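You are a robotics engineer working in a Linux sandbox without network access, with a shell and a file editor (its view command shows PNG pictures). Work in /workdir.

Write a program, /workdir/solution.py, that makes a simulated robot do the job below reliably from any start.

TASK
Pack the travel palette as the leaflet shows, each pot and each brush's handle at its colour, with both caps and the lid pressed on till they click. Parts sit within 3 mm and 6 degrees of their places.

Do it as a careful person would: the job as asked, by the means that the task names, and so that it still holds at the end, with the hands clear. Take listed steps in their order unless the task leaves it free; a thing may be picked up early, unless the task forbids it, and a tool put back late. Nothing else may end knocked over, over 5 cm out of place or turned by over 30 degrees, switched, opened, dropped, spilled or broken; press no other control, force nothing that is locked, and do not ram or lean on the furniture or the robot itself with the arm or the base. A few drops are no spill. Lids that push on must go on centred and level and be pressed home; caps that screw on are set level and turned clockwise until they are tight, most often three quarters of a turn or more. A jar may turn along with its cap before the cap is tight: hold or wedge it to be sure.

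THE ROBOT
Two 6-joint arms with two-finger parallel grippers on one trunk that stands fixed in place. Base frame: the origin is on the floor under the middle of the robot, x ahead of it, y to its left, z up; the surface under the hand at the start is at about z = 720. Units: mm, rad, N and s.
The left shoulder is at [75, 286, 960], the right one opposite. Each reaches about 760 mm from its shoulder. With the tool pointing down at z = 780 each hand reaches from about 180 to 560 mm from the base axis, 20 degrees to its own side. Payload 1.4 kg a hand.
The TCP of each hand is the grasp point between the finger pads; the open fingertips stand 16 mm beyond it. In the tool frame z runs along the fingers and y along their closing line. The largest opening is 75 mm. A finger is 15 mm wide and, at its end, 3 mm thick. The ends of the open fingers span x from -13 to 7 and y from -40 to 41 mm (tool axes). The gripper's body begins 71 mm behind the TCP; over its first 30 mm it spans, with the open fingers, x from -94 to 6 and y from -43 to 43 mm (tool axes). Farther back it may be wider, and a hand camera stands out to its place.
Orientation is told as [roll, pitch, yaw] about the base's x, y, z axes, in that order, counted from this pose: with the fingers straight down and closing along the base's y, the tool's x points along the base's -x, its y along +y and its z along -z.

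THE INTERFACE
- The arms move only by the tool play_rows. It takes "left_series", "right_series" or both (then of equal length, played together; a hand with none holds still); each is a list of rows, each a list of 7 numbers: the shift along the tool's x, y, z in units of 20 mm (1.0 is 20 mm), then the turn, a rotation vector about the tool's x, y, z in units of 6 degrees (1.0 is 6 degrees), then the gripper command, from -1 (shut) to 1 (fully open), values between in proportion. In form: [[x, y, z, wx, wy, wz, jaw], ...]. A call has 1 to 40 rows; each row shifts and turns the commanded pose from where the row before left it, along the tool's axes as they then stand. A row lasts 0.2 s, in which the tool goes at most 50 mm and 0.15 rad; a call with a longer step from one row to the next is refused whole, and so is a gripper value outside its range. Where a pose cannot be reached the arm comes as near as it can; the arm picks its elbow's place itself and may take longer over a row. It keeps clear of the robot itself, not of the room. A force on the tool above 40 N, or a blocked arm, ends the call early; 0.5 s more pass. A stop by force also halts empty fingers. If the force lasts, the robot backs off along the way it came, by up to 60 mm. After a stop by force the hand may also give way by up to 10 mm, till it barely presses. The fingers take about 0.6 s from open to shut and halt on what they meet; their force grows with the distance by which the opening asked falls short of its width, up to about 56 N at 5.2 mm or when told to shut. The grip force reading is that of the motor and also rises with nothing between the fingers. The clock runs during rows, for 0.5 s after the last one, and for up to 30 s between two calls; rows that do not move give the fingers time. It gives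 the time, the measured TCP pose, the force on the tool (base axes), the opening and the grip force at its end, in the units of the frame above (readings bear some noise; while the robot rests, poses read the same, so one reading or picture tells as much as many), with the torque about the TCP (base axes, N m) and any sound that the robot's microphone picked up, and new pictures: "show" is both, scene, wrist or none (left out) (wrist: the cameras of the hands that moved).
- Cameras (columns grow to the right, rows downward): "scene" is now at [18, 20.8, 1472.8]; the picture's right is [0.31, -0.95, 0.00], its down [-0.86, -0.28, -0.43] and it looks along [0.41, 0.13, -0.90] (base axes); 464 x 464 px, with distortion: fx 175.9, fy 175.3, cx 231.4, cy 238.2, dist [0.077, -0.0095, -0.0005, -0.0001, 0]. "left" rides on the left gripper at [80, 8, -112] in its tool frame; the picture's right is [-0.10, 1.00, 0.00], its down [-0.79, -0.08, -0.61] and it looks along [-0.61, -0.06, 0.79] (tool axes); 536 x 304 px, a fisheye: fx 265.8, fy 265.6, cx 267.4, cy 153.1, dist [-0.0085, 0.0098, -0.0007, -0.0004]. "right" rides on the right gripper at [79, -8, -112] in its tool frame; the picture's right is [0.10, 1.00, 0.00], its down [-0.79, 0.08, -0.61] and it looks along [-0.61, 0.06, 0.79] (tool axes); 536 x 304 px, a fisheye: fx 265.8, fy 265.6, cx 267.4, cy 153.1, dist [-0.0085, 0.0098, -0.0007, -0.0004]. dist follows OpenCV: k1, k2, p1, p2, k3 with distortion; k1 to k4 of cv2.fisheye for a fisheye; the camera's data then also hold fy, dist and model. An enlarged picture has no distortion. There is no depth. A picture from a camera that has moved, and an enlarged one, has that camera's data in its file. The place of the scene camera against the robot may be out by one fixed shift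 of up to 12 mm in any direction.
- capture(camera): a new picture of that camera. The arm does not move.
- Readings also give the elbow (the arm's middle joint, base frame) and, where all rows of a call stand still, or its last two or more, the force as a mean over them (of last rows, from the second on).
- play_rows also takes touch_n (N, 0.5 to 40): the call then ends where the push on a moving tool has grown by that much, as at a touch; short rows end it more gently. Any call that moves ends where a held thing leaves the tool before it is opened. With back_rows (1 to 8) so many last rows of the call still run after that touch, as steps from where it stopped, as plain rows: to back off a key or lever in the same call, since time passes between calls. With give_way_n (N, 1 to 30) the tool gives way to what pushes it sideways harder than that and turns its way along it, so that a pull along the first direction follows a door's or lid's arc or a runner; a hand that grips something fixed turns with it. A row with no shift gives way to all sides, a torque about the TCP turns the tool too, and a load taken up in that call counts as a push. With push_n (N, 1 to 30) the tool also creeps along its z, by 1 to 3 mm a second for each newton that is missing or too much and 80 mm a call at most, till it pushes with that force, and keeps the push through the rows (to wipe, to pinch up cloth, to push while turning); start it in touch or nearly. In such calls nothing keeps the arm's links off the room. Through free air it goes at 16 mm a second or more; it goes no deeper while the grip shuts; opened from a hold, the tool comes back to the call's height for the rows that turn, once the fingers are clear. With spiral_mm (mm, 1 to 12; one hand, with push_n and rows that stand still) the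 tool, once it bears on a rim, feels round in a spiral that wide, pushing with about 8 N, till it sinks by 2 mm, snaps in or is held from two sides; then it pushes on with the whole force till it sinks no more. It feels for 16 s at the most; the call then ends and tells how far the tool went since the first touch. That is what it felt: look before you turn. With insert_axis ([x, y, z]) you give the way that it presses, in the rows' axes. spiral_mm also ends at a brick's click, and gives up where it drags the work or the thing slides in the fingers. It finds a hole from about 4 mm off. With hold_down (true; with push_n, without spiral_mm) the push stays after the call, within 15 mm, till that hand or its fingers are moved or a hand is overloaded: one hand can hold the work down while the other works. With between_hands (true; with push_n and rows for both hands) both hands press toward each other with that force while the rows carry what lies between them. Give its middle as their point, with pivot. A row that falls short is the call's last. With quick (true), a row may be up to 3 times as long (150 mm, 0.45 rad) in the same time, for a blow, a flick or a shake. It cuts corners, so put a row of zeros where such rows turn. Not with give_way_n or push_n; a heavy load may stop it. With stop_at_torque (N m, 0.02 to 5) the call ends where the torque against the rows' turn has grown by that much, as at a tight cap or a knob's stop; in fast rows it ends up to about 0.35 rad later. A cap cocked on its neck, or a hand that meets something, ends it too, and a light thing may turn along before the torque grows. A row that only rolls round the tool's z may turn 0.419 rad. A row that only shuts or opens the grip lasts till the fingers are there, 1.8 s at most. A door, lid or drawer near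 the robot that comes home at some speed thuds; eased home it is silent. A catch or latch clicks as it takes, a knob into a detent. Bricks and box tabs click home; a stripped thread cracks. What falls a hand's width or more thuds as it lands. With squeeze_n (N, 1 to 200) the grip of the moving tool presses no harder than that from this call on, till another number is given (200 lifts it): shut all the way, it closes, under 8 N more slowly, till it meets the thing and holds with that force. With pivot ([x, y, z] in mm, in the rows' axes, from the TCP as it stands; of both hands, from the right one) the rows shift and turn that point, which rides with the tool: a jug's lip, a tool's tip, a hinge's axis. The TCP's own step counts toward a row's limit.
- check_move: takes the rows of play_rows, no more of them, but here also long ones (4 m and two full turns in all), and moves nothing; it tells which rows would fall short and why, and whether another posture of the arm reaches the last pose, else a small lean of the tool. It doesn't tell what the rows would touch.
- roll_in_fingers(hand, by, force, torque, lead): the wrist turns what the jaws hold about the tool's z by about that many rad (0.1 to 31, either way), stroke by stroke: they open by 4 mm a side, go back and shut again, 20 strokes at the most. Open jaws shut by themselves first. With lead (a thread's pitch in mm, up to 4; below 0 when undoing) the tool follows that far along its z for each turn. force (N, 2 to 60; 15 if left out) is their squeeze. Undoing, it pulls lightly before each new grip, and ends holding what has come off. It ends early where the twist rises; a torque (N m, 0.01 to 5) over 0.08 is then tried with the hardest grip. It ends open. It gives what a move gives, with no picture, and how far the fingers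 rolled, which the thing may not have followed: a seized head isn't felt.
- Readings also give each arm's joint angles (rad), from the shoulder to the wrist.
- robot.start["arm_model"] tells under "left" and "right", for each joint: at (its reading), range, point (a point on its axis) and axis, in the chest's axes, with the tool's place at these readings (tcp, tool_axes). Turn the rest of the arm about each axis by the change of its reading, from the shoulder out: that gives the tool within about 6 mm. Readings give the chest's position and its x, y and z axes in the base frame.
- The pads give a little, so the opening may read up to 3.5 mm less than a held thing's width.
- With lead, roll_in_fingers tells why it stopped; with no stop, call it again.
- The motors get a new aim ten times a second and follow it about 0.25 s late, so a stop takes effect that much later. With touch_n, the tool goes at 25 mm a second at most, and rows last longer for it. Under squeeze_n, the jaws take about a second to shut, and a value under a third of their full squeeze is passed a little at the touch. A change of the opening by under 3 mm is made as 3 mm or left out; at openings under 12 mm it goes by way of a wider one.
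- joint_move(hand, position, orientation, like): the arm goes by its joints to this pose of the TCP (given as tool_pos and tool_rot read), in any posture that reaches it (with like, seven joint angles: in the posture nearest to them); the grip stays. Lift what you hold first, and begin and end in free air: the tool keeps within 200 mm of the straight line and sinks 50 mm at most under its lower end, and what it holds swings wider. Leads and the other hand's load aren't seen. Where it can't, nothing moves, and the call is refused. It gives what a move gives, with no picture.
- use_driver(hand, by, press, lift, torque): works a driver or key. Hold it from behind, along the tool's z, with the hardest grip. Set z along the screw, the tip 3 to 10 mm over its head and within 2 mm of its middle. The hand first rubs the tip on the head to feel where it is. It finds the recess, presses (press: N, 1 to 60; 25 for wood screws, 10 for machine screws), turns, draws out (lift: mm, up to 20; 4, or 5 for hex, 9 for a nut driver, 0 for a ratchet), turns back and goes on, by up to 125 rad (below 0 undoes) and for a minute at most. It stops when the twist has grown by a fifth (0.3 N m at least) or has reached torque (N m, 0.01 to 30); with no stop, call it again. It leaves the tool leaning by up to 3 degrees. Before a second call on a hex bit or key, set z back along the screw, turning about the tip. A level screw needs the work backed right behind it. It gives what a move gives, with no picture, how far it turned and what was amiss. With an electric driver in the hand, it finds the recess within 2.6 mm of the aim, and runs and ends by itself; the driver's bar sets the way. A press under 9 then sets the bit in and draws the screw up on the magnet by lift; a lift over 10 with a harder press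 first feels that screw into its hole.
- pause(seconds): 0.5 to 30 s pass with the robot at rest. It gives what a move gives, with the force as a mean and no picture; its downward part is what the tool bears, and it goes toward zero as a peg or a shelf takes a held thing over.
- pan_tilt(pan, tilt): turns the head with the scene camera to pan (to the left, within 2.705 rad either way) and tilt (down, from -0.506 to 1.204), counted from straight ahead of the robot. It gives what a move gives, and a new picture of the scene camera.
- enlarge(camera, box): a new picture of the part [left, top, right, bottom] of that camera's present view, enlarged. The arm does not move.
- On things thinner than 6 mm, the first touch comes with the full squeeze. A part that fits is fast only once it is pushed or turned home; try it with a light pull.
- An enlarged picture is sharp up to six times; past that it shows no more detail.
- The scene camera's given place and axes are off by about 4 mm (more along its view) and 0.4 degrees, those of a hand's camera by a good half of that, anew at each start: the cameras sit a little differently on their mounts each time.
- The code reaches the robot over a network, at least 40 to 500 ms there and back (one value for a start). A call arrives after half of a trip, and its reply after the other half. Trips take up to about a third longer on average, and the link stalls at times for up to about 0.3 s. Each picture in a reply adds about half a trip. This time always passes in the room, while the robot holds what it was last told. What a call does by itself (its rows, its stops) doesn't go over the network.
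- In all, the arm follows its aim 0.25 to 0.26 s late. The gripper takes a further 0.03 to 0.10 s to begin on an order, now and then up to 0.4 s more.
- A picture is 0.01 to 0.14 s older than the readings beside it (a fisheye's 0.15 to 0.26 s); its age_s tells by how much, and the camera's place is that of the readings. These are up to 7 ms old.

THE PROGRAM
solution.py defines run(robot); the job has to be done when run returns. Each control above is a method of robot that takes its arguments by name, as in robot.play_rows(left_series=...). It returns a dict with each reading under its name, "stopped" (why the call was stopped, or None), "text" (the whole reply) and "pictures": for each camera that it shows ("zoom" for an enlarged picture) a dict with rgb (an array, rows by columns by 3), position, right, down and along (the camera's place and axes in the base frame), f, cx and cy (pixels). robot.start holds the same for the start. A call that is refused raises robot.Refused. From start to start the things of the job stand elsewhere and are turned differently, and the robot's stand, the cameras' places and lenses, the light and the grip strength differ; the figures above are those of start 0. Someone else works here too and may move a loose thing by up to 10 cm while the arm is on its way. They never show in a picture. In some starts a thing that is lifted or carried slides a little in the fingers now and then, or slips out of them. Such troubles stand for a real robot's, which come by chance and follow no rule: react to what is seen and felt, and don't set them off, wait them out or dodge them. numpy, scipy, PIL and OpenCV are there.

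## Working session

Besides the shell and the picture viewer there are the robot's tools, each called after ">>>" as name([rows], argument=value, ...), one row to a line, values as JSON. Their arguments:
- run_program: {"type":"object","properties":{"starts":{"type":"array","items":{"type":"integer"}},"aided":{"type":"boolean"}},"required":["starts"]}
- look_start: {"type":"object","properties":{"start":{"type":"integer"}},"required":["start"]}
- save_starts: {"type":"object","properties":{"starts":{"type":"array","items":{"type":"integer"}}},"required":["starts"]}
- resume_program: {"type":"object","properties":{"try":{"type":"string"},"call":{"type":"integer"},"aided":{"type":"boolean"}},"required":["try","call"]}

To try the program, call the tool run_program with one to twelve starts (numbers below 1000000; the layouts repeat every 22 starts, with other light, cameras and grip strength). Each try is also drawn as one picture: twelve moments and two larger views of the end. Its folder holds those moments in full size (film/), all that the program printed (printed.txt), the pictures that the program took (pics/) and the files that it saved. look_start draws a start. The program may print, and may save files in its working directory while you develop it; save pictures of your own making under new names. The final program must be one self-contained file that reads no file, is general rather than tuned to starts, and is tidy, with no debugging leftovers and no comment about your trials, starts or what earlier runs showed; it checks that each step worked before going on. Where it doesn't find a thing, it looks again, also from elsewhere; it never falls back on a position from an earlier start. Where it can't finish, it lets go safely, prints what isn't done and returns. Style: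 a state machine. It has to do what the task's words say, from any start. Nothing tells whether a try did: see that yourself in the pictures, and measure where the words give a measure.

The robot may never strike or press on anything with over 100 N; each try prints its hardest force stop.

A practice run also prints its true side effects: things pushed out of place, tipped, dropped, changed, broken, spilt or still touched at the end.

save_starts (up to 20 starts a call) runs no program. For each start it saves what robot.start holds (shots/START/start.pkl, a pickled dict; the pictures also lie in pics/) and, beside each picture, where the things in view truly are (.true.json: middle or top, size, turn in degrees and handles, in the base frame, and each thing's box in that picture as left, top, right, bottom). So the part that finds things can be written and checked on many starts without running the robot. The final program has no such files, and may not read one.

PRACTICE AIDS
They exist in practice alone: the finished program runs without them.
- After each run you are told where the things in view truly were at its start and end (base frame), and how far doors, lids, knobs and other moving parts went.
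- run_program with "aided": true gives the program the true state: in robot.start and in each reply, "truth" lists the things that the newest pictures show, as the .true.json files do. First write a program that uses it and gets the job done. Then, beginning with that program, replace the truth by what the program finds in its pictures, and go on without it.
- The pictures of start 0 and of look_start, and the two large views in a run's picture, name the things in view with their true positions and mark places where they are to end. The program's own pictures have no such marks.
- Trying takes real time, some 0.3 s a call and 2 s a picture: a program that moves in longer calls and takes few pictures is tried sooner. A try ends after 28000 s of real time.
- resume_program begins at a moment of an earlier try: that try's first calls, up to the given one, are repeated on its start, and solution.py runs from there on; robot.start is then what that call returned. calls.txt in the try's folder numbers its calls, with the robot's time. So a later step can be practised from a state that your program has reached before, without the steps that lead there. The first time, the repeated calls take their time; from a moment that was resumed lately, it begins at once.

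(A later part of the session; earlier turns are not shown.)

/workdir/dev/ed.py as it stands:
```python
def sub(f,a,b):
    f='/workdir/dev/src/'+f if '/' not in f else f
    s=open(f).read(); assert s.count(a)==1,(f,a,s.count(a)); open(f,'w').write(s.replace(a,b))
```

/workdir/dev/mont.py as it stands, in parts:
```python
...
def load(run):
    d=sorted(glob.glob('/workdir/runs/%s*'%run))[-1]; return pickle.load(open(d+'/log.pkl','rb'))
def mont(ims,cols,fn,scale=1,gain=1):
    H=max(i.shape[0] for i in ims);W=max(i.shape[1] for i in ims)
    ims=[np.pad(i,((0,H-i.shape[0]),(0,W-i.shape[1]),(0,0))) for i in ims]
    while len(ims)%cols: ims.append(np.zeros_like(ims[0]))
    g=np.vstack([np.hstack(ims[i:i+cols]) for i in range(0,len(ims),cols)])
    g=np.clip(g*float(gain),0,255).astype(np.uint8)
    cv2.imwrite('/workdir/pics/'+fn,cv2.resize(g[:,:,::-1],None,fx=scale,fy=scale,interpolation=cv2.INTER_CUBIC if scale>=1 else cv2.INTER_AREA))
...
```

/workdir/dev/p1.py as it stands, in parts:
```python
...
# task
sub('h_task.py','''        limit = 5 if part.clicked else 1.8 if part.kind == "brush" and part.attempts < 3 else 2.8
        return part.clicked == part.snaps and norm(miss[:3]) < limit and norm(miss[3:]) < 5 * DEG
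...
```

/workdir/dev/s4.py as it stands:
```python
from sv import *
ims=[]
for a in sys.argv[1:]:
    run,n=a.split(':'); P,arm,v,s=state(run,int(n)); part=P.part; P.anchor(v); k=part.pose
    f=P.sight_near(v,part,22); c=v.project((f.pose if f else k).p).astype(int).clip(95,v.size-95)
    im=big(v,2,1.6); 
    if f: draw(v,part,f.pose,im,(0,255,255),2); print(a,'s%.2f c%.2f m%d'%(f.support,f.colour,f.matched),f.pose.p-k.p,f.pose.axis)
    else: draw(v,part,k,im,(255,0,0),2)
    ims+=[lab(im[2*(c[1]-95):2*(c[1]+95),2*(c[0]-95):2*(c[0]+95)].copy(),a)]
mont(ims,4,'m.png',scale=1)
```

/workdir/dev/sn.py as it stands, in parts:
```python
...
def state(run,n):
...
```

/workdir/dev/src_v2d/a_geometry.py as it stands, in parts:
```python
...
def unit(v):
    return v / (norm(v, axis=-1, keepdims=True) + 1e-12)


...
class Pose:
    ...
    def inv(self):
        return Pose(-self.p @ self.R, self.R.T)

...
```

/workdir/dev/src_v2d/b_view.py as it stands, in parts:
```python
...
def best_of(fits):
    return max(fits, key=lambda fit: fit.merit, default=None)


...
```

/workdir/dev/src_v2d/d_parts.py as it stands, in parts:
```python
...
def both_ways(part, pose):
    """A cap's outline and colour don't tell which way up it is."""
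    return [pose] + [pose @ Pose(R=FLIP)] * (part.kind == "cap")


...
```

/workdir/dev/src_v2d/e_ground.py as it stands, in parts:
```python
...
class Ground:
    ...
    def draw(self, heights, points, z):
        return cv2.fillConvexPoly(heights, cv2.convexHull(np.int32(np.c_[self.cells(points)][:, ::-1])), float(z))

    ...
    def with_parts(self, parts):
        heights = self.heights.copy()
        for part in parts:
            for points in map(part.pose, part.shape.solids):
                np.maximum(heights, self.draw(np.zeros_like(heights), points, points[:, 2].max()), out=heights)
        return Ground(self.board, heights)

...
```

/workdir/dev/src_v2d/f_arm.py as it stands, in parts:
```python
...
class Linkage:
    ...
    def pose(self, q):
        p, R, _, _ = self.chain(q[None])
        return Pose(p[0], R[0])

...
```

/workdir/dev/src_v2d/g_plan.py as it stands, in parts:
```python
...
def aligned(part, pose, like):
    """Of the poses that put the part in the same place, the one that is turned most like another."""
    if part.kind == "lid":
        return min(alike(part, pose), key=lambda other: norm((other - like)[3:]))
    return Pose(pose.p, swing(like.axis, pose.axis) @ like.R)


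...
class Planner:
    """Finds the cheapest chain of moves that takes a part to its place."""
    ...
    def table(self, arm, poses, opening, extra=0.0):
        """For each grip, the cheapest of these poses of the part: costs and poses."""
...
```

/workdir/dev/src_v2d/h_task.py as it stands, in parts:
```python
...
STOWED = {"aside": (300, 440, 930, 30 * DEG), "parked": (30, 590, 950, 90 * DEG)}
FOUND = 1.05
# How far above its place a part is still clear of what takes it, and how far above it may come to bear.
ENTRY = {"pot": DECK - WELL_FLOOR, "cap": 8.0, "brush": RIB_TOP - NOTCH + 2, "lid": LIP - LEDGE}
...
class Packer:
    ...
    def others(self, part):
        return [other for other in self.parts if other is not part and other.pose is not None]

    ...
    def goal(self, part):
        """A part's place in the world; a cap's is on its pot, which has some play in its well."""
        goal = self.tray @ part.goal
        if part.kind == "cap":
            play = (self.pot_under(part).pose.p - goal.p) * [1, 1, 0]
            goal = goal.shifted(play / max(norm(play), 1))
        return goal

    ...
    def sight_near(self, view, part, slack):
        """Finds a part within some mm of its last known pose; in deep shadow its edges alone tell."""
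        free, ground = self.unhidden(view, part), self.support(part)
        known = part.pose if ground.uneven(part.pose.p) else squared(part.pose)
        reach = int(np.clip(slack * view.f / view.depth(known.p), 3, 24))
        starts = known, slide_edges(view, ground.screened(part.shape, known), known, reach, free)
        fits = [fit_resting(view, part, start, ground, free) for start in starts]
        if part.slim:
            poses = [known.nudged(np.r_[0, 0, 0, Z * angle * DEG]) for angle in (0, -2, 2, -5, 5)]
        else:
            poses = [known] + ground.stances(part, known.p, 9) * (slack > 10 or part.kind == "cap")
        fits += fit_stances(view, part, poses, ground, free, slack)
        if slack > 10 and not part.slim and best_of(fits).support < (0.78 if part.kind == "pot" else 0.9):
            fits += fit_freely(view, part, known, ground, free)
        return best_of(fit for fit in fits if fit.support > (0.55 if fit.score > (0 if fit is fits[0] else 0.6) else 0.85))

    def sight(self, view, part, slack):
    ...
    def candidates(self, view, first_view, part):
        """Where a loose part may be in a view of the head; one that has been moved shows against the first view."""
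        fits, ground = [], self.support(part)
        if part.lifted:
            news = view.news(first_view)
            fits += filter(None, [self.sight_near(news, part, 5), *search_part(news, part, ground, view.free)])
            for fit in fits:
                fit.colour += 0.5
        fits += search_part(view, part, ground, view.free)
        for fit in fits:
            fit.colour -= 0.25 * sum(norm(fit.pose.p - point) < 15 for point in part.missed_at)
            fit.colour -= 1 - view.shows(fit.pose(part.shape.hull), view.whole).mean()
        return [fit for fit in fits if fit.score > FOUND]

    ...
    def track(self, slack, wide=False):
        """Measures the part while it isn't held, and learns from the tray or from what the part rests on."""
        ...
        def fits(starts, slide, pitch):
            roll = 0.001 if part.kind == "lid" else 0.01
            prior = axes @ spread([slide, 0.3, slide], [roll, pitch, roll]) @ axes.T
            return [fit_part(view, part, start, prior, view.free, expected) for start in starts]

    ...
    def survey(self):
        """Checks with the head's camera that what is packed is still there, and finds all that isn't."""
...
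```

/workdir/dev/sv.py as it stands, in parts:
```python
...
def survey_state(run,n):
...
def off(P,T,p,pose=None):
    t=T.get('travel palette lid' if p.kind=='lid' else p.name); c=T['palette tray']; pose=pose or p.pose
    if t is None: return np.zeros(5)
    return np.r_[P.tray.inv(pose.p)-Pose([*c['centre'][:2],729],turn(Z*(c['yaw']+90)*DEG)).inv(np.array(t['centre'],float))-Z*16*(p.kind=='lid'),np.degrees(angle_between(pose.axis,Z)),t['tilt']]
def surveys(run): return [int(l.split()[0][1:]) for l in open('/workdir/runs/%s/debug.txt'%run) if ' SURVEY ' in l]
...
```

View /workdir/pics/m.png

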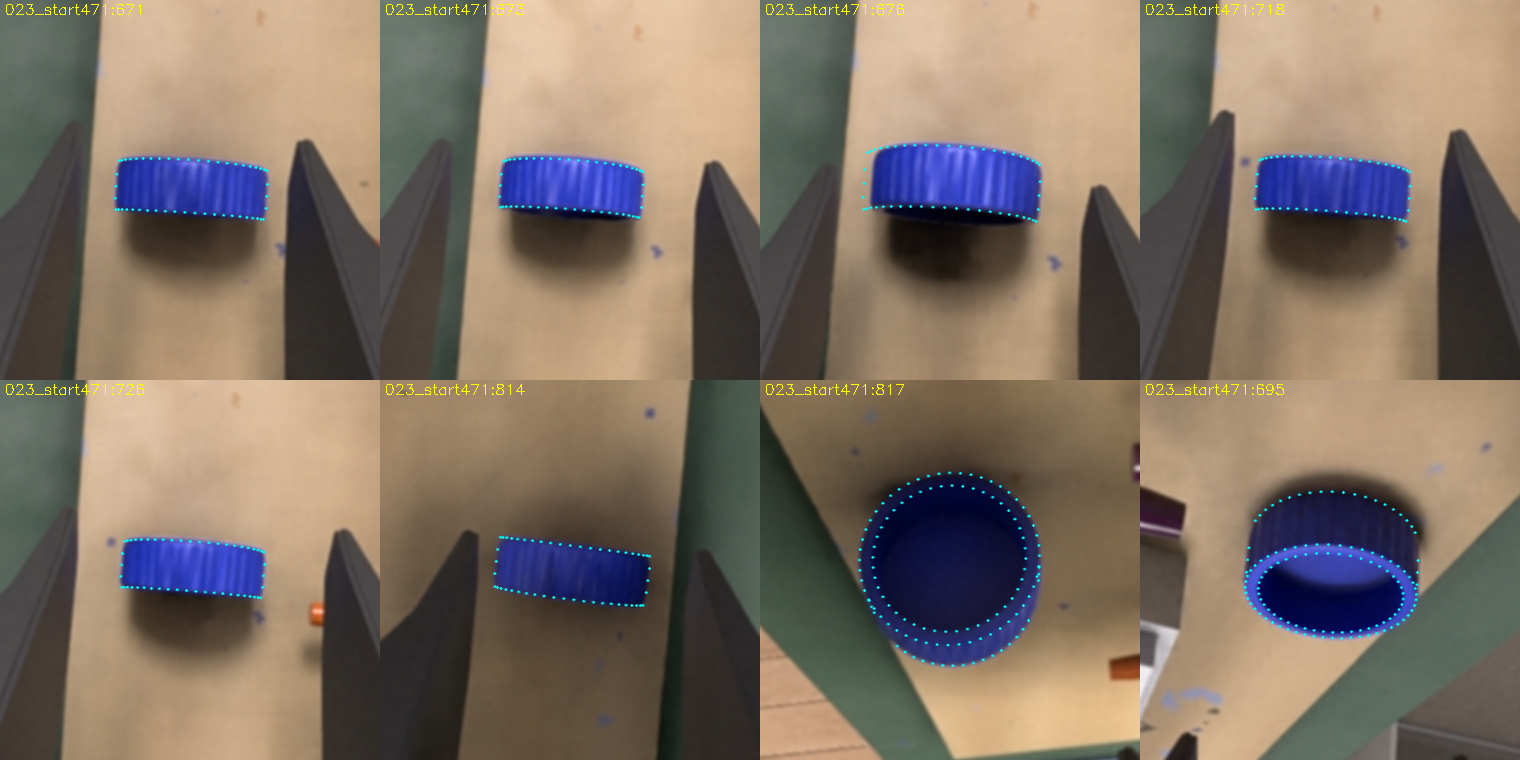

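```bash
cd /workdir/dev; export OMP_NUM_THREADS=1; python - <<'E'
from ed import sub
sub('h_task.py','''        return best_of(fit for fit in fits if fit.support > (0.55 if fit.score > (0 if fit is fits[0] else 0.6) else 0.85))
''','''        for fit in fits:
            if abs(fit.pose.axis @ unit(view.pose.p - fit.pose.p)) < SIDE_ON:
                fit.pose = max(both_ways(part, fit.pose), key=lambda pose: pose.axis @ known.axis)
        return best_of(fit for fit in fits if fit.support > (0.55 if fit.score > (0 if fit is fits[0] else 0.6) else 0.85))
''')
sub('h_task.py','''FOUND = 1.05
''','''# The score of a fit that counts as a find, and the slant under which a cap doesn't show which side is open.
FOUND, SIDE_ON = 1.05, 0.28
''')
E
cat lib.py | head -30; grep -n -A16 "^#66[0-9]" ../runs/023_start462/debug.txt | cut -c1-140 | head -30; python s4.py 023_start462:670 023_start462:672 023_start462:674 023_start462:676 023_start471:671 023_start471:718
```

```text
import glob,pickle,time,sys
exec(''.join(open(f).read() for f in sorted(glob.glob('/workdir/dev/src/*.py'))))
from mont import *
np.set_printoptions(precision=2,suppress=True,linewidth=200)
R010=[110,111,114,115,116,117,119,120,124,128,129,130]
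def dots(im,px,col=(255,0,0),k=2,r=8):
    for u in px:
        if np.abs(u).max()<1e4: cv2.circle(im,tuple(((u*k+(k-1)/2)*8).astype(int)),r,col,-1,cv2.LINE_AA,3)
    return im
def big(v,k=2,gain=1.3): return cv2.resize(np.clip(v.raw*gain,0,255).astype(np.uint8),None,fx=k,fy=k,interpolation=cv2.INTER_CUBIC)
def tool(r,h): return Pose(r[h+'_tool_pos'],Rotation.from_euler('xyz',r[h+'_tool_rot']).as_matrix()@TOOL_DOWN)
218:#668 SURVEY tray [477.1 182.5 729. ] lost [] packed 8
219:#668 1283s PLAN white pot cap right 91/14>59/-20 [ 358.1 -147.5  747. ]
220-  #670 track A0 s0.79 c0.84 [-0.4 -1.4  2.7] z748.0 tilt50
221-#670 1308s PLAN white pot cap right 87/-14>59/35 [338.1 -47.5 734.7]
222-  #672 track A0 s0.87 c0.88 [-1.  -0.4 -0.5] z747.5 tilt133
223-#672 1314s PLAN white pot cap right 91/12>59/-20 [ 358.1 -147.5  747. ]
224-  #674 track A0 s0.83 c0.88 [ 1.6  1.5 -0.9] z746.6 tilt50
225-#674 1328s PLAN white pot cap right 86/-14>59/35 [338.1 -47.5 734.7]
226-  #676 track A0 s0.86 c0.88 [-1.5 -1.4  0.9] z747.5 tilt133
227-#676 1334s PLAN white pot cap right 91/12>59/-20 [ 358.1 -147.5  747. ]
228-  #678 track A0 s0.89 c0.82 [1.3 0.7 0.7] z748.2 tilt50
229-#678 1349s PLAN white pot cap right 86/-14>59/35 [338.1 -47.5 734.7]
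230-  #680 track A0 s0.87 c0.88 [-1.3 -0.8 -0.9] z747.3 tilt133
231-#680 1354s PLAN white pot cap right 90/13>59/-20 [ 358.1 -147.5  747. ]
232-  #682 track A0 s0.92 c0.82 [1.6 0.2 2.9] z750.1 tilt48
233-#682 1367s PLAN white pot cap right 78/-15>59/29 [338.1 -47.5 734.7]
234-  #684 track A0 s0.81 c0.90 [-2.2 -0.5 -2.2] z747.9 tilt133
235-#684 1372s PLAN white pot cap right 91/13>59/-20 [ 358.1 -147.5  747. ]
023_start462:670 s0.79 c0.84 m33 [-0.41 -1.4   2.15] [ 0.03 -0.77 -0.63]
023_start462:672 s0.87 c0.88 m108 [-1.05 -0.47 -0.45] [ 0.04 -0.73 -0.68]
023_start462:674 s0.83 c0.88 m35 [ 1.59  1.24 -0.3 ] [ 0.02 -0.76 -0.65]
023_start462:676 s0.86 c0.88 m107 [-1.53 -1.38  0.62] [ 0.04 -0.73 -0.68]
023_start471:671 s0.96 c0.69 m48 [-0.21 -0.4   1.99] [-0.01  1.   -0.  ]
023_start471:718 s0.92 c0.55 m46 [ 4.07 -4.55  0.46] [0.01 1.   0.02]
```

```bash
cd /workdir/dev; cat sv.py t19.py; for r in 473 474 476 477; do echo == $r; tail -22 ../runs/023_start$r/debug.txt | cut -c1-130; done
```

```text
"""Rebuild the head views of the survey that ended at call n."""
from sn import *
def survey_state(run,n):
    st,L,S=load(run); fr=FR(st); P=Packer(fr); P.stow=lambda *a: None; it=iter([l for l in L[:8] if l[0]!='play_rows'])
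    fr.pan_tilt=fr.enlarge=lambda **k: dec(next(it)[2])
    P.find_tray(); prev=[k for k in S if k<n]
    if prev:
        s=S[max(prev)]; P.set_tray(PP(s['tray']))
        for p,x in zip(P.parts,s['parts']): p.pose=PP(x[0]); p.packed,p.clicked,p.lost=x[1:]
        if 'verify' in s['where'] and s['move'][3] and ('#%d VERIFY'%max(prev)) in open('/workdir/runs/%s/debug.txt'%run).read(): P.parts[s['part']].packed=True
        name=None
        for l in open('/workdir/runs/%s/debug.txt'%run):
            if l.startswith('#%d SURVEY'%n): break
            if ' PLAN ' in l: name=l
            if ' grasp open' in l and 'REPLAN' not in l: next(p for p in P.parts if 'PLAN '+p.name+' left' in name or 'PLAN '+p.name+' right' in name).lifted=True
        P.first_views=survey_state(run,surveys(run)[0])[1]
    T={t['name']:t for t in st['truth']}
    for m in L[:n]:
        if not isinstance(m[2],str): T.update({t['name']:t for t in m[2].get('truth') or []})
    if 'palette tray' not in T: T['palette tray']=dict(centre=[*(np.round((P.board.p[:2]-[15,30])/50)*50+[15,30]),742],yaw=-90)
    def rewind(): 
        it=iter(L[n-3:n]); fr.enlarge=lambda **k: dec(next(it)[2])
    rewind(); V=[P.head.look(P.board,a) for a in SURVEY_AREAS]; rewind()
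    return P,V,T
def off(P,T,p,pose=None):
    t=T.get('travel palette lid' if p.kind=='lid' else p.name); c=T['palette tray']; pose=pose or p.pose
    if t is None: return np.zeros(5)
    return np.r_[P.tray.inv(pose.p)-Pose([*c['centre'][:2],729],turn(Z*(c['yaw']+90)*DEG)).inv(np.array(t['centre'],float))-Z*16*(p.kind=='lid'),np.degrees(angle_between(pose.axis,Z)),t['tilt']]
def surveys(run): return [int(l.split()[0][1:]) for l in open('/workdir/runs/%s/debug.txt'%run) if ' SURVEY ' in l]
if __name__=='__main__':
    for a in sys.argv[1:]:
        run=a.split(':')[0]
        for n in [int(x) for x in a.split(':')[1:]] or surveys(run):
            P,V,T=survey_state(run,n); was=[p.packed for p in P.parts]; t0=time.time(); P.survey(); out=[]
            for p,w in zip(P.parts,was):
                k=p.paint+p.kind
                if w and not p.packed: out.append('UNPACK '+k)
                if p.lost: out.append('LOST '+k); continue
                e=off(P,T,p)
                if norm(e[:3])>(14 if p.slim else 7) or abs(e[3]-e[4])>14: out.append(k+' %.0f,%.0f,%.0f t%.0f/%.0f'%tuple(e))
            if out or ':' in a: print(run[-7:],n,'%.0fs'%(time.time()-t0),' | '.join(out),flush=True)
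"""plans from odd poses"""
from sv import *
def yp(P): return '%d/%d' % (np.degrees(np.arctan2(-P.R[0, 1], P.R[1, 1])), np.degrees(np.arcsin(-P.R[2, 0])))
def chain(P,part):
    out=[]
    for i in range(6):
        m=Planner(P.arms,P.ground.with_parts(P.others(part)),part,[]).plan(P.goal(part))
        if m is None: out.append('NONE'); break
        out.append('%s%s>%s t%.0f o%.0f'%(m.arm.hand[0],yp(m.source@m.grip),yp(m.place@m.grip),np.degrees(angle_between(m.place.axis,Z)),m.opening))
        if m.final: break
        part.pose=P.seated(part,squared(m.place))
    return ' | '.join(out)
if __name__=='__main__':
  rng=np.random.default_rng(int(sys.argv[1]))
  for run in sys.argv[2:]:
    P,V,T=survey_state(run,9); P.survey(); home=[p.pose for p in P.parts]; print(run,P.tray.p)
    for k in range(8):
        i=8+k if k<2 else rng.integers(0,8)
        for j,p in enumerate(P.parts): p.packed=j<i; p.pose=P.tray@p.goal if j<i else home[j]
        part=P.parts[i]
        if k<2: part.pose=part.pose@Pose(R=FLIP); w='flip'
        else:
            a=rng.uniform(0,6.3); R=turn(np.array([np.cos(a),np.sin(a),0])*rng.choice([25,45,62,90])*DEG); w='well' if k<5 else 'brush' if k<7 else 'bay'
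            p=P.goal(part).p+[*rng.uniform(-6,6,2),0] if k<5 else P.tray([rng.uniform(-80,80),rng.choice([-223,-269]) if k<7 else rng.uniform(-130,-92),30])
            part.pose=P.support(part).rested(part,Pose(p,R),p+Z*500)
        t=time.time(); print(' ',part.paint,w,P.tray.inv(part.pose.p).round(),'t%.0f'%np.degrees(angle_between(part.pose.axis,Z)),chain(P,part),'%.0fs'%(time.time()-t),flush=True)
== 473
  #381 track A1 s0.74 c0.23 [ 0.4 -0.1  0. ] z751.7 tilt0
  #381 VERIFY titanium white pot ok [ 0.4 -0.1  0.  -0.  -0.   0. ]
#381 630s PLAN white pot cap left 36/-15>24/-15 final
  #383 track A0 s1.00 c0.93 [-0.4 -1.   0. ] z734.7 tilt0
  #386 track A0 s0.89 c0.93 [-0.2 -0.1 -0. ] z734.7 tilt0
  #392 lower from [0. 0.] to [ 1.7 -0.6  0.1  0.   0. ] gap -0.9 F 0.2
  #393 grasp open 34.3 [-0.   0.  -1.6  0.   0.  -0.1]
DROPPED white pot cap 12 28 [380.3  34.9 802.1]
Trouble in carry: dropped
#404 SURVEY tray [368.  234.4 729. ] lost [] packed 8
  #406 track A0 s0.96 c0.75 [ 0.4 -1.3  0. ] z734.7 tilt180
#406 SEEK white pot cap choose
  #408 track A0 s0.96 c0.77 [ 0.3 -0.2  0. ] z734.7 tilt180
#408 SEEK white pot cap choose
  #410 track A0 s0.95 c0.78 [-0.1 -0.2 -0. ] z734.7 tilt180
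#410 SEEK white pot cap choose
  #412 track A0 s0.96 c0.76 [-0.3 -0.3 -0. ] z734.7 tilt180
#412 SEEK white pot cap choose
  #414 track A0 s0.96 c0.77 [ 0.1 -0.   0. ] z734.7 tilt180
#414 SEEK white pot cap choose
Not done: white pot cap, blue pot cap, short flat brush, fan blender brush, sable brush, lid
END calls 416 time 840 cpu 447 packed 8
== 474
  #485 lower from [0.3 0.3] to [-0.4  0.5 -0.  -0.2 -0.1] gap 0.6 F 4.7
   #488 {'heard': 'snap'}
  #488 press True [-0.5  0.2 -6.1 -0.5  0.6  0. ] F 21.2
  #494 track A1 s0.72 c0.81 [ 0.1 -0.1 -0. ] z764.2 tilt0
  #494 VERIFY blue pot cap ok [ 0.1 -0.1 -0.   0.   0.   0. ]
  #496 track A0 NONE
  #499 track A1 s0.86 c0.10 [-4.1 -6.4 10.5] z762.9 tilt107
#499 SEEK short flat brush choose
  #502 track A0 NONE
  #505 track A1 s0.77 c-0.22 [-0.5 -0.4  0.6] z763.5 tilt107
#505 SEEK short flat brush choose
  #508 track A0 NONE
  #511 track A1 s0.75 c-0.21 [-0.2  0.   0. ] z763.5 tilt107
#511 SEEK short flat brush choose
  #514 track A0 NONE
  #517 track A1 s0.80 c-0.21 [0.6 0.1 0. ] z763.5 tilt107
#517 SEEK short flat brush choose
  #520 track A0 NONE
  #523 track A1 s0.75 c-0.23 [-0.5  0.1 -0. ] z763.5 tilt107
#523 SEEK short flat brush choose
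Not done: short flat brush, fan blender brush, sable brush, lid
END calls 526 time 1141 cpu 237 packed 10
== 476
  #682 track A0 s0.70 c0.63 [-0.5 -1.   0. ] z749.0 tilt90
  #687 lower from [0. 0.] to [ 0.2  0.8  0.1  0.1 -0. ] gap -0.4 F 0.7
  #688 grasp open 9.2 [-2.  -0.  -3.2 -0.1 -0.4  0. ]
DROPPED sable brush 9 12 [394.4  85.5 796.2]
Trouble in carry: dropped
#698 SURVEY tray [416.4 222.4 729. ] lost [] packed 12
  #700 track A1 NONE
  #702 track A1 s0.87 c0.07 [ 0.3 -1.1 -0. ] z734.0 tilt90
#702 SEEK sable brush choose
  #704 track A1 s0.64 c0.01 [ 0.9 -0.2  0. ] z734.0 tilt90
#704 SEEK sable brush choose
  #706 track A1 NONE
  #708 track A1 s0.89 c0.05 [-0.8  0.2  0. ] z734.0 tilt90
#708 SEEK sable brush choose
  #710 track A1 NONE
  #712 track A1 s0.94 c0.05 [ 0.   0.2 -0. ] z734.0 tilt90
#712 SEEK sable brush choose
  #714 track A1 NONE
  #716 track A1 s0.93 c0.06 [-0.  -0.1 -0. ] z734.0 tilt90
#716 SEEK sable brush choose
Not done: sable brush, lid
END calls 718 time 1343 cpu 279 packed 12
== 477
  #550 track A0 s0.96 c0.85 [-0.2  0.1 -0. ] z734.7 tilt0
  #553 lower from [0. 0.] to [ 0.2  0.5  0.1  0.  -0. ] gap -1.0 F 0.8
  #554 grasp open 34.3 [-0.2 -0.  -2.3  0.   0.   0.2]
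  #556 inspect 1 held [-0.8 -0.1 -1.7 -0.   0.   0.2] to go [  2.1  -2.5 -38.1  -0.2  -0.   -0. ] misfit 3.4
  #559 inspect 1 held [-0.9 -0.1 -1.7 -0.   0.   0.2] to go [ -0.1   1.1 -12.    0.   -0.1  -0. ] misfit 1.1
  #568 lower from [-0.1  1.1] to [-1.   0.7 -0.  -0.1  0.2] gap 1.2 F 4.1
   #571 {'heard': 'snap'}
  #571 press True [-0.6  2.1 -6.2  0.3 -0.2  0.1] F 22.0
  #577 track A1 s0.91 c0.79 [ 1.2  1.  -0.2] z764.0 tilt2
  #577 VERIFY blue pot cap ok [ 1.2  1.  -0.2 -1.9  1.6 -0. ]
  #579 track A1 s0.96 c0.33 [-1.3  0.1  2.7] z753.2 tilt100
#579 SEEK short flat brush choose
  #581 track A1 s0.96 c0.32 [-0.2 -0.   0.1] z753.3 tilt100
#581 SEEK short flat brush choose
  #583 track A1 s0.96 c0.33 [ 0.2  0.  -0.1] z753.2 tilt100
#583 SEEK short flat brush choose
  #585 track A1 s0.96 c0.32 [ 0.1  0.1 -0. ] z753.2 tilt100
#585 SEEK short flat brush choose
  #587 track A1 s0.96 c0.32 [-0.2  0.   0.2] z753.3 tilt100
#587 SEEK short flat brush choose
Not done: short flat brush, fan blender brush, sable brush, lid
END calls 590 time 1087 cpu 284 packed 10
```

```bash
cd /workdir/dev; export OMP_NUM_THREADS=1; cat > e50.py <<'E'
from sv import *
ims=[]
for run in ['023_start473','023_start474','023_start476','023_start477']:
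    n=surveys(run)[-1]; P,V,T=survey_state(run,n); P.survey()
    for v in V[:2]:
        im=big(v,1,1.3)
        for p in P.parts:
            if not p.packed and not p.lost: draw(v,p,p.pose,im,(0,255,255),1)
        ims.append(lab(im,run[-3:]+' %d'%n))
    print(run,[(p.paint+p.kind,p.lost,P.tray.inv(p.pose.p).round(),p.pose.axis) for p in P.parts if not p.packed and p.kind in('brush','cap')])
mont(ims,4,'m.png',scale=1)
E
python e50.py
```

```text
023_start473 [('whitecap', False, array([  -5., -266.,    6.]), array([ 0., -0., -1.])), ('bluecap', False, array([-171., -351.,    5.]), array([-0.44,  0.02,  0.9 ])), ('blackbrush', False, array([  -8., -245.,   20.]), array([ 1.  , -0.01, -0.  ])), ('purplebrush', False, array([   3., -206.,   22.]), array([ 0.97,  0.24, -0.07])), ('orangebrush', False, array([  -8., -291.,   20.]), array([ 1., -0.,  0.]))]
023_start474 [('whitecap', False, array([-130., -412.,    6.]), array([0., 0., 1.])), ('bluecap', False, array([-146., -357.,    6.]), array([-0.,  0.,  1.])), ('blackbrush', False, array([  -7., -256.,   23.]), array([ 0.95,  0.3 , -0.09])), ('purplebrush', False, array([  -9., -199.,   20.]), array([ 1.,  0., -0.])), ('orangebrush', False, array([  -8., -288.,   26.]), array([ 0.98, -0.09, -0.15]))]
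023_start476 [('orangebrush', False, array([   8., -164.,    5.]), array([ 1.  , -0.02,  0.  ]))]
023_start477 [('whitecap', False, array([-130., -413.,    6.]), array([ 0., -0.,  1.])), ('bluecap', False, array([-153., -348.,    6.]), array([0., 0., 1.])), ('blackbrush', False, array([   8., -250.,   22.]), array([ 0.97,  0.23, -0.07])), ('purplebrush', False, array([ -16., -200.,   20.]), array([ 1.  , -0.01, -0.  ])), ('orangebrush', False, array([ -17., -280.,   23.]), array([ 0.97, -0.23, -0.07]))]
```

View /workdir/pics/m.png

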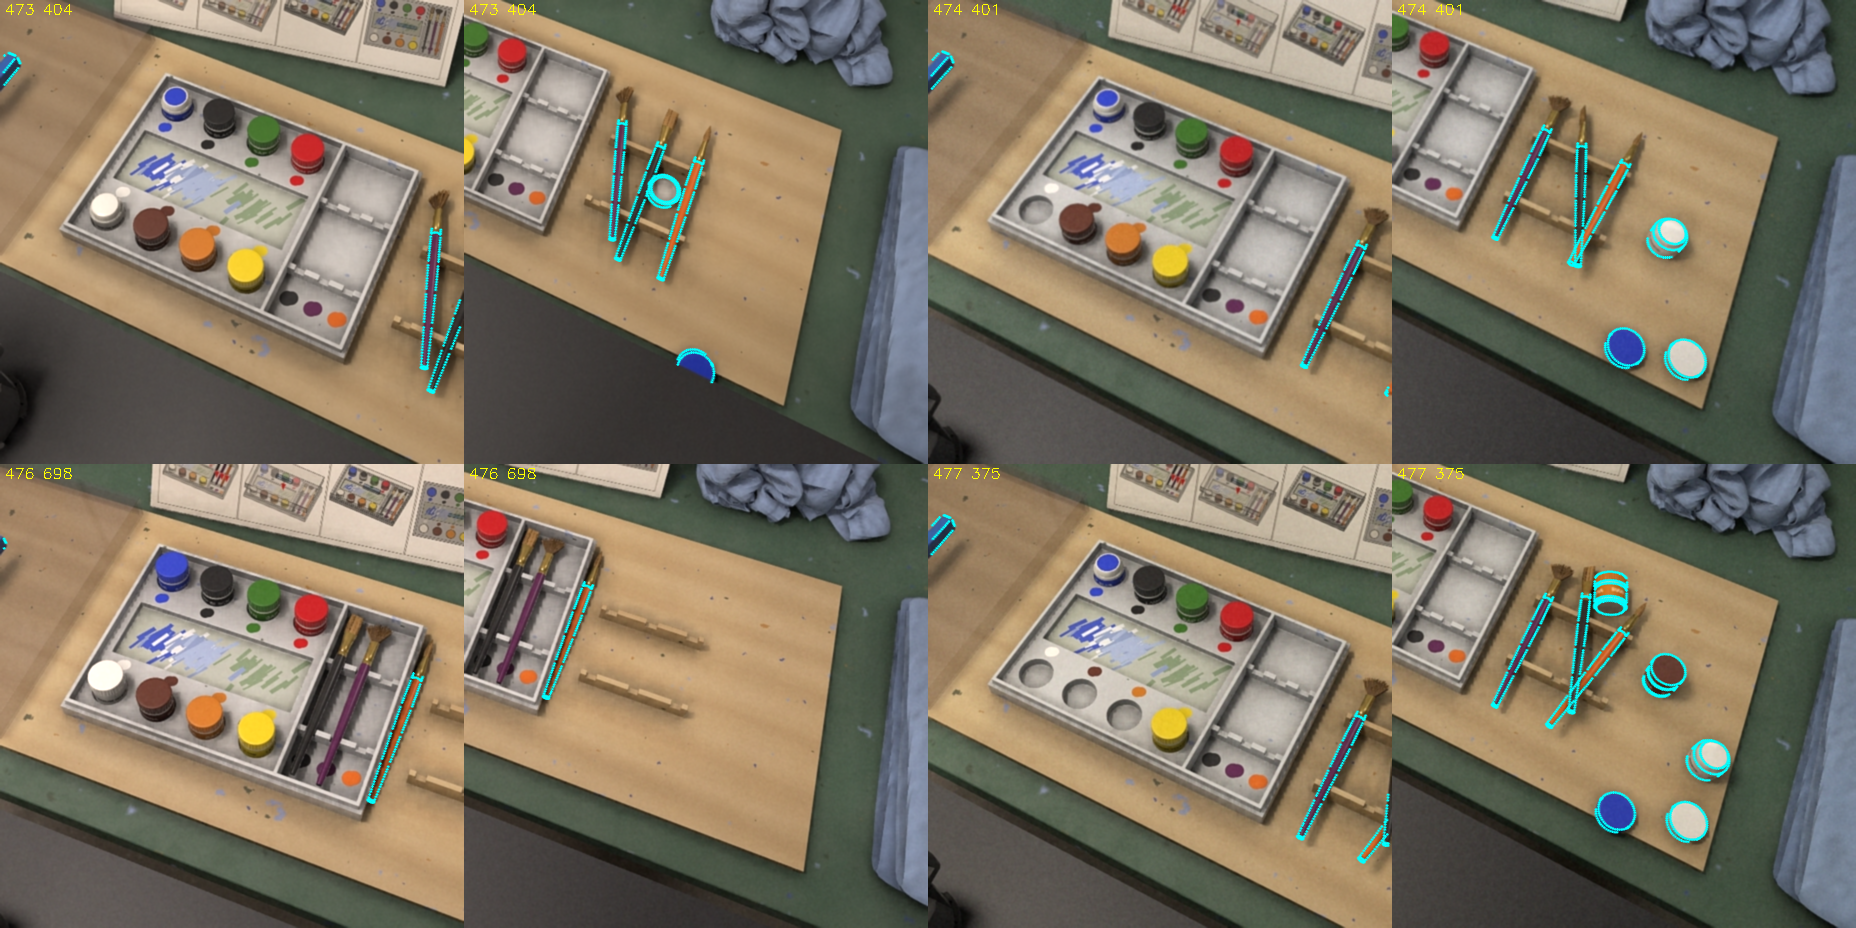

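```bash
cd /workdir/dev; export OMP_NUM_THREADS=1; cat > e51.py <<'E'
from t19 import *
ims=[]
for run,n in [('023_start474',499),('023_start477',579),('023_start476',702),('023_start473',406)]:
    P,arm,v,s=state(run,n); P.track(22,True); part=P.part
    im=big(v,1,1.3)
    for p in P.parts:
        if not p.packed and p.kind!='lid': draw(v,p,p.pose,im,(0,255,255) if p is part else (255,0,0),1); print(' ',p.name,P.tray.inv(p.pose.p).round(1),p.pose.axis,off(P,s['truth'],p))
    ims.append(lab(im,run))
    G=P.ground.with_parts(P.others(part)); pl=Planner(P.arms,G,part,[])
    if part.kind=='brush':
      for a in P.arms:
        print(run,a.hand,'src',np.sort(pl.table(a,[part.pose],14.2)[0])[:3],'goal',np.sort(pl.table(a,[aligned(part,P.goal(part),part.pose)],14.2)[0])[:3],part.pose.R[:,1])
mont(ims,4,'m.png',scale=.8)
E
python e51.py
```

```text
  short flat brush [ -11.6 -262.8   33.9] [ 0.87  0.39 -0.29] [ -7.59  -7.79  11.93 106.98  93.  ]
  fan blender brush [  -8.9 -199.2   20. ] [ 1.  0. -0.] [-0.93 -0.2  -0.   90.   90.  ]
  sable brush [  -8.3 -287.6   25.8] [ 0.98 -0.09 -0.15] [-3.31  0.4   0.78 98.65 97.  ]
023_start474 left src [1.78 1.8  1.87] goal [1000. 1000. 1000.] [-0.47  0.83 -0.3 ]
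023_start474 right src [1.59 1.71 1.88] goal [1000. 1000. 1000.] [-0.47  0.83 -0.3 ]
  short flat brush [   6.8 -249.6   24.2] [ 0.96  0.21 -0.18] [ -0.25  -0.6    1.2  100.34  98.  ]
  fan blender brush [ -16.2 -200.3   20. ] [ 1.   -0.01 -0.  ] [-1.22 -0.35 -0.   90.   90.  ]
  sable brush [ -16.8 -279.5   23.4] [ 0.97 -0.23 -0.07] [-2.78  0.47  0.41 94.15 94.  ]
023_start477 left src [0.35 0.38 0.48] goal [1000. 1000. 1000.] [-0.24  0.94 -0.22]
023_start477 right src [0.55 0.74 0.84] goal [1000. 1000. 1000.] [-0.24  0.94 -0.22]
  sable brush [   8.2 -165.6    5. ] [ 1.   -0.03 -0.  ] [ 0.19 -0.57 -0.   90.   89.  ]
023_start476 left src [1000. 1000. 1000.] goal [3.65 3.66 3.69] [0.03 1.   0.02]
023_start476 right src [1000. 1000. 1000.] goal [4.06 4.08 4.1 ] [0.03 1.   0.02]
  white pot cap [  -5.1 -267.3    5.7] [ 0.  0. -1.] [ -0.12  -1.27  -0.3  180.   180.  ]
  blue pot cap [-171.3 -351.     4.8] [-0.44  0.02  0.9 ] [-1.34 -0.01  0.79 26.05 25.  ]
  short flat brush [  -8.2 -244.7   20. ] [ 1.   -0.01 -0.  ] [-2.17  0.26 -0.   90.   90.  ]
  fan blender brush [   3.1 -206.5   21.9] [ 0.97  0.24 -0.07] [-1.93 -0.48  0.92 94.1  93.  ]
  sable brush [  -8.2 -290.9   20. ] [ 1. -0.  0.] [-2.17  0.07 -0.   90.   90.  ]
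```

View /workdir/pics/m.png

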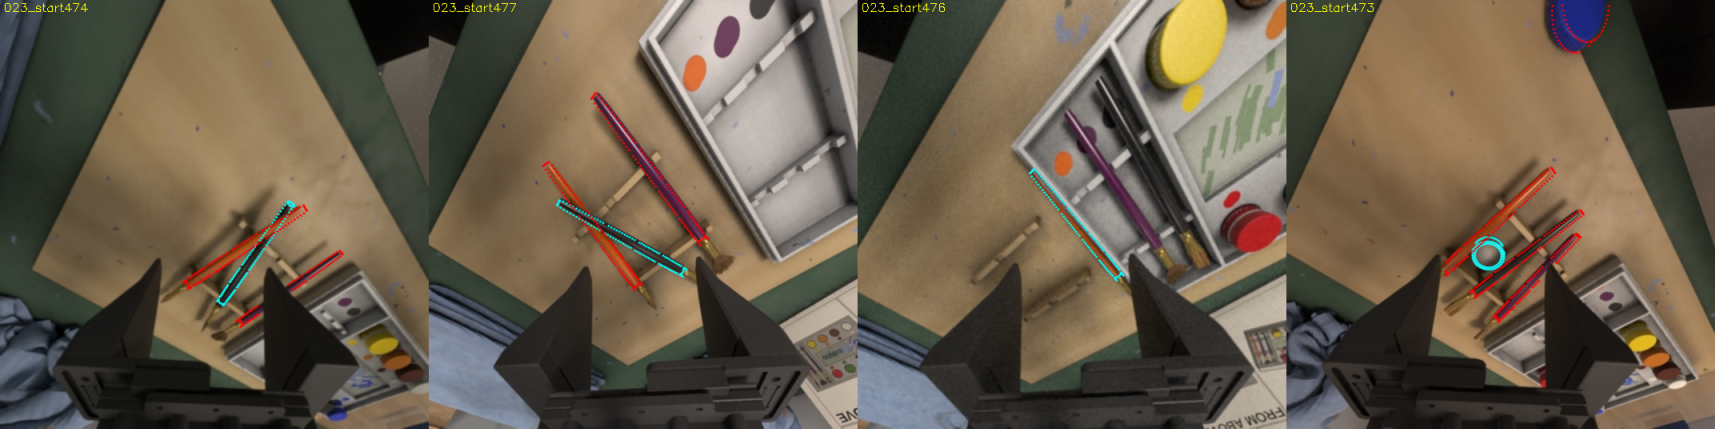

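```bash
cd /workdir/dev; export OMP_NUM_THREADS=1; cat > e52.py <<'E'
import glob,pickle,sys
for d in sorted(sum([glob.glob('/workdir/runs/%s_*'%a) for a in sys.argv[1:]],[])):
    st,L=pickle.load(open(d+'/log.pkl','rb')); T={}; T0={t['name']:t for t in st.get('truth',[])}
    for n,k,r in L:
        if not isinstance(r,str):
            for t in r.get('truth') or []: T[t['name']]=t; T0.setdefault(t['name'],t)
    print(d[-8:],' | '.join('%s>%s y%d t%d'%(T0[b]['foot_top_z'],T[b]['foot_top_z'],T[b]['yaw'],T[b]['tilt']) for b in ('short flat brush','fan blender brush','sable brush')).replace('.0',''))
print([T[b] for b in ('short flat brush','fan blender brush','sable brush')])
E
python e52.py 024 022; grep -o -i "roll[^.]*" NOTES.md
```

```text
start440 [742, 756]>[741, 755] y-90 t90 | [740, 757]>[735, 761] y-90 t90 | [742, 755]>[741, 754] y-90 t90
start441 [742, 756]>[741, 755] y-90 t90 | [740, 757]>[739, 756] y-90 t90 | [742, 755]>[741, 754] y-90 t90
start443 [742, 756]>[741, 755] y-90 t90 | [740, 757]>[739, 756] y-90 t90 | [742, 755]>[741, 754] y-90 t90
start444 [742, 756]>[741, 755] y-90 t90 | [740, 757]>[739, 756] y-90 t90 | [742, 755]>[741, 754] y-90 t90
start446 [742, 756]>[741, 755] y-90 t90 | [740, 757]>[739, 756] y-90 t90 | [742, 755]>[741, 754] y-90 t90
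start449 [742, 756]>[741, 755] y-90 t90 | [740, 757]>[739, 756] y-90 t90 | [742, 755]>[741, 754] y-90 t90
start450 [742, 756]>[741, 755] y-90 t90 | [740, 757]>[739, 756] y-90 t90 | [742, 755]>[741, 754] y-90 t90
start451 [742, 756]>[741, 755] y-90 t90 | [740, 757]>[739, 756] y-90 t90 | [742, 755]>[741, 754] y-90 t90
start453 [742, 756]>[741, 755] y-90 t90 | [740, 757]>[739, 756] y-90 t90 | [742, 755]>[741, 754] y-90 t90
start454 [742, 756]>[742, 756] y-90 t90 | [740, 757]>[740, 757] y-90 t90 | [742, 755]>[742, 755] y-90 t90
start455 [742, 756]>[742, 756] y-90 t90 | [740, 757]>[740, 757] y-90 t90 | [742, 755]>[742, 755] y-90 t90
start459 [742, 756]>[741, 755] y-90 t90 | [740, 757]>[739, 756] y-90 t90 | [742, 755]>[741, 754] y-90 t90
start660 [742, 756]>[741, 755] y-90 t90 | [740, 757]>[739, 756] y-90 t90 | [742, 755]>[741, 754] y-90 t90
start661 [742, 756]>[741, 755] y-90 t90 | [740, 757]>[739, 756] y-90 t90 | [742, 755]>[741, 754] y-90 t90
start662 [742, 756]>[741, 755] y-90 t90 | [740, 757]>[739, 756] y-90 t90 | [742, 755]>[741, 754] y-90 t90
start663 [742, 756]>[741, 755] y-90 t90 | [740, 757]>[739, 756] y-90 t90 | [742, 755]>[741, 754] y-90 t90
start664 [742, 756]>[741, 755] y-90 t90 | [740, 757]>[739, 756] y-90 t90 | [742, 755]>[741, 754] y-90 t90
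start665 [742, 756]>[741, 755] y-90 t90 | [740, 757]>[739, 756] y-90 t90 | [742, 755]>[741, 754] y-90 t90
start666 [742, 756]>[741, 755] y-90 t90 | [740, 757]>[739, 756] y-90 t90 | [742, 755]>[741, 754] y-90 t90
start667 [742, 756]>[741, 755] y-90 t90 | [740, 757]>[739, 756] y-90 t90 | [742, 755]>[741, 754] y-90 t90
start668 [742, 756]>[741, 755] y-90 t90 | [740, 757]>[739, 756] y-90 t90 | [742, 755]>[741, 754] y-90 t90
start669 [742, 756]>[741, 755] y-90 t90 | [740, 757]>[739, 756] y-90 t90 | [742, 755]>[741, 754] y-90 t90
start670 [742, 756]>[741, 755] y-90 t90 | [740, 757]>[739, 756] y-90 t90 | [742, 755]>[741, 754] y-90 t90
start671 [742, 756]>[741, 755] y-90 t90 | [740, 757]>[739, 756] y-90 t90 | [742, 755]>[741, 754] y-90 t90
[{'name': 'short flat brush', 'centre': [364.0, 146.0, 748.0], 'size': [14.0, 11.0, 195.0], 'yaw': -90.0, 'tilt': 90, 'foot_top_z': [741.0, 755.0]}, {'name': 'fan blender brush', 'centre': [365.0, 120.0, 748.0], 'size': [31.0, 11.0, 195.0], 'yaw': -90.0, 'tilt': 90, 'foot_top_z': [739.0, 756.0]}, {'name': 'sable brush', 'centre': [364.0, 94.0, 748.0], 'size': [11.0, 11.0, 195.0], 'yaw': -90.0, 'tilt': 90, 'foot_top_z': [741.0, 754.0]}]
```

```bash
cd /workdir/dev; export OMP_NUM_THREADS=1; awk '/PLAN fan/{p=1} /PLAN sable/{p=0} p' ../runs/022_start440/debug.txt | cut -c1-140; cat > e53.py <<'E'
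import glob,pickle,sys
for d in sorted(sum([glob.glob('/workdir/runs/%s*'%a) for a in sys.argv[1:]],[])):
    st,L=pickle.load(open(d+'/log.pkl','rb')); last={}; out=[]
    for i,(n,k,r) in enumerate(L):
        if not isinstance(r,str):
            for t in r.get('truth') or []:
                if 'fan' in t['name'] and abs(t['tilt']-90)<=0 and t['centre'][2]<750:
                    h=t['foot_top_z'][1]-t['foot_top_z'][0]
                    if abs(h-last.get('h',17))>1: out.append('#%d h%d y%d'%(i+1,h,t['yaw'])); last['h']=h
    if out: print(d[-12:],' '.join(out))
E
python e53.py 017 018 019 020 021 022 023 024
```

```text
#532 811s PLAN fan blender brush left 0/10>0/9 final
  #534 track A1 s0.81 c0.70 [ 1.9 -0.1  0. ] z749.0 tilt90
  #537 track A0 s0.85 c0.57 [-0.3  0.5  0. ] z749.0 tilt90
  #541 lower from [0. 0.] to [-0.9  0.7  0.3  0.2 -0. ] gap -0.5 F 1.7
  #542 grasp open 9.1 [-2.  -0.  -4.  -0.4  0.   0.1]
  #544 inspect 1 held [-2.7 -0.1 -3.9 -0.4  0.   0.1] to go [ -1.    0.  -37.9  -0.1  -0.1  -0.2] misfit 1.1
  #547 inspect 1 held [-2.   0.1 -4.  -0.4  0.   0.1] to go [  0.9  -0.9 -12.1  -0.1   0.1  -0.1] misfit 1.4
  #550 inspect 1 held [-2.7  0.1 -3.9 -0.4  0.1 -0. ] to go [ -0.8  -0.4 -11.3  -0.1   0.1  -0.2] misfit 1.1
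  #554 lower from [-0.8 -0.4] to [-1.8  0.6  0.2  0.3  0.1] gap -0.5 F -0.2
  #559 track A1 s0.92 c0.63 [ 2.5 -0.7 -0. ] z748.0 tilt90
  #559 VERIFY fan blender brush NOT [ 2.5 -0.7 -0.  -0.   0.  -0.2]
#559 843s PLAN fan blender brush left 0/0>0/0 final
  #561 track A1 s0.91 c0.58 [0.1 0.  0. ] z748.0 tilt90
  #564 track A1 s0.92 c0.41 [ 0.  -0.1 -0. ] z748.0 tilt90
  #567 lower from [0. 0.] to [-0.5  0.2 -0.  -0.1  0.1] gap -0.0 F 0.5
  #568 grasp open 9.4 [-0.6 -0.  -3.3  0.  -0.7  0. ]
  #570 inspect 1 held [-1.4 -0.  -3.3  0.  -0.7  0.1] to go [ -2.8  -0.2 -38.3   0.2   0.4  -0. ] misfit 2.8
  #573 inspect 1 held [-1.6 -0.  -3.3  0.  -0.7  0.1] to go [  1.1  -0.5 -12.6  -0.1  -0.1   0. ] misfit 1.3
  #577 inspect 1 held [-1.4 -0.  -3.3  0.  -0.7  0.1] to go [ -0.5   0.6 -11.8   0.1   0.1   0. ] misfit 0.8
  #581 lower from [-0.5  0.6] to [-0.9  0.6  0.2  0.3  0.1] gap 0.2 F 0.2
  #586 track A1 s0.88 c0.56 [ 1.3  0.9 -0. ] z748.0 tilt90
  #586 VERIFY fan blender brush ok [ 1.3  0.9 -0.  -0.   0.   0.1]
/017_start13 #619 h14 y-90 #649 h17 y-90
s/017_start6 #635 h26 y-90
020_start220 #708 h22 y-90 #711 h17 y-90
020_start223 #647 h12 y-90 #648 h17 y-90
020_start224 #210 h22 y-90 #616 h24 y-90 #719 h26 y-90
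020_start225 #983 h14 y-89 #1089 h12 y-78
022_start440 #568 h19 y-90 #583 h26 y-90
023_start470 #97 h26 y-90
```

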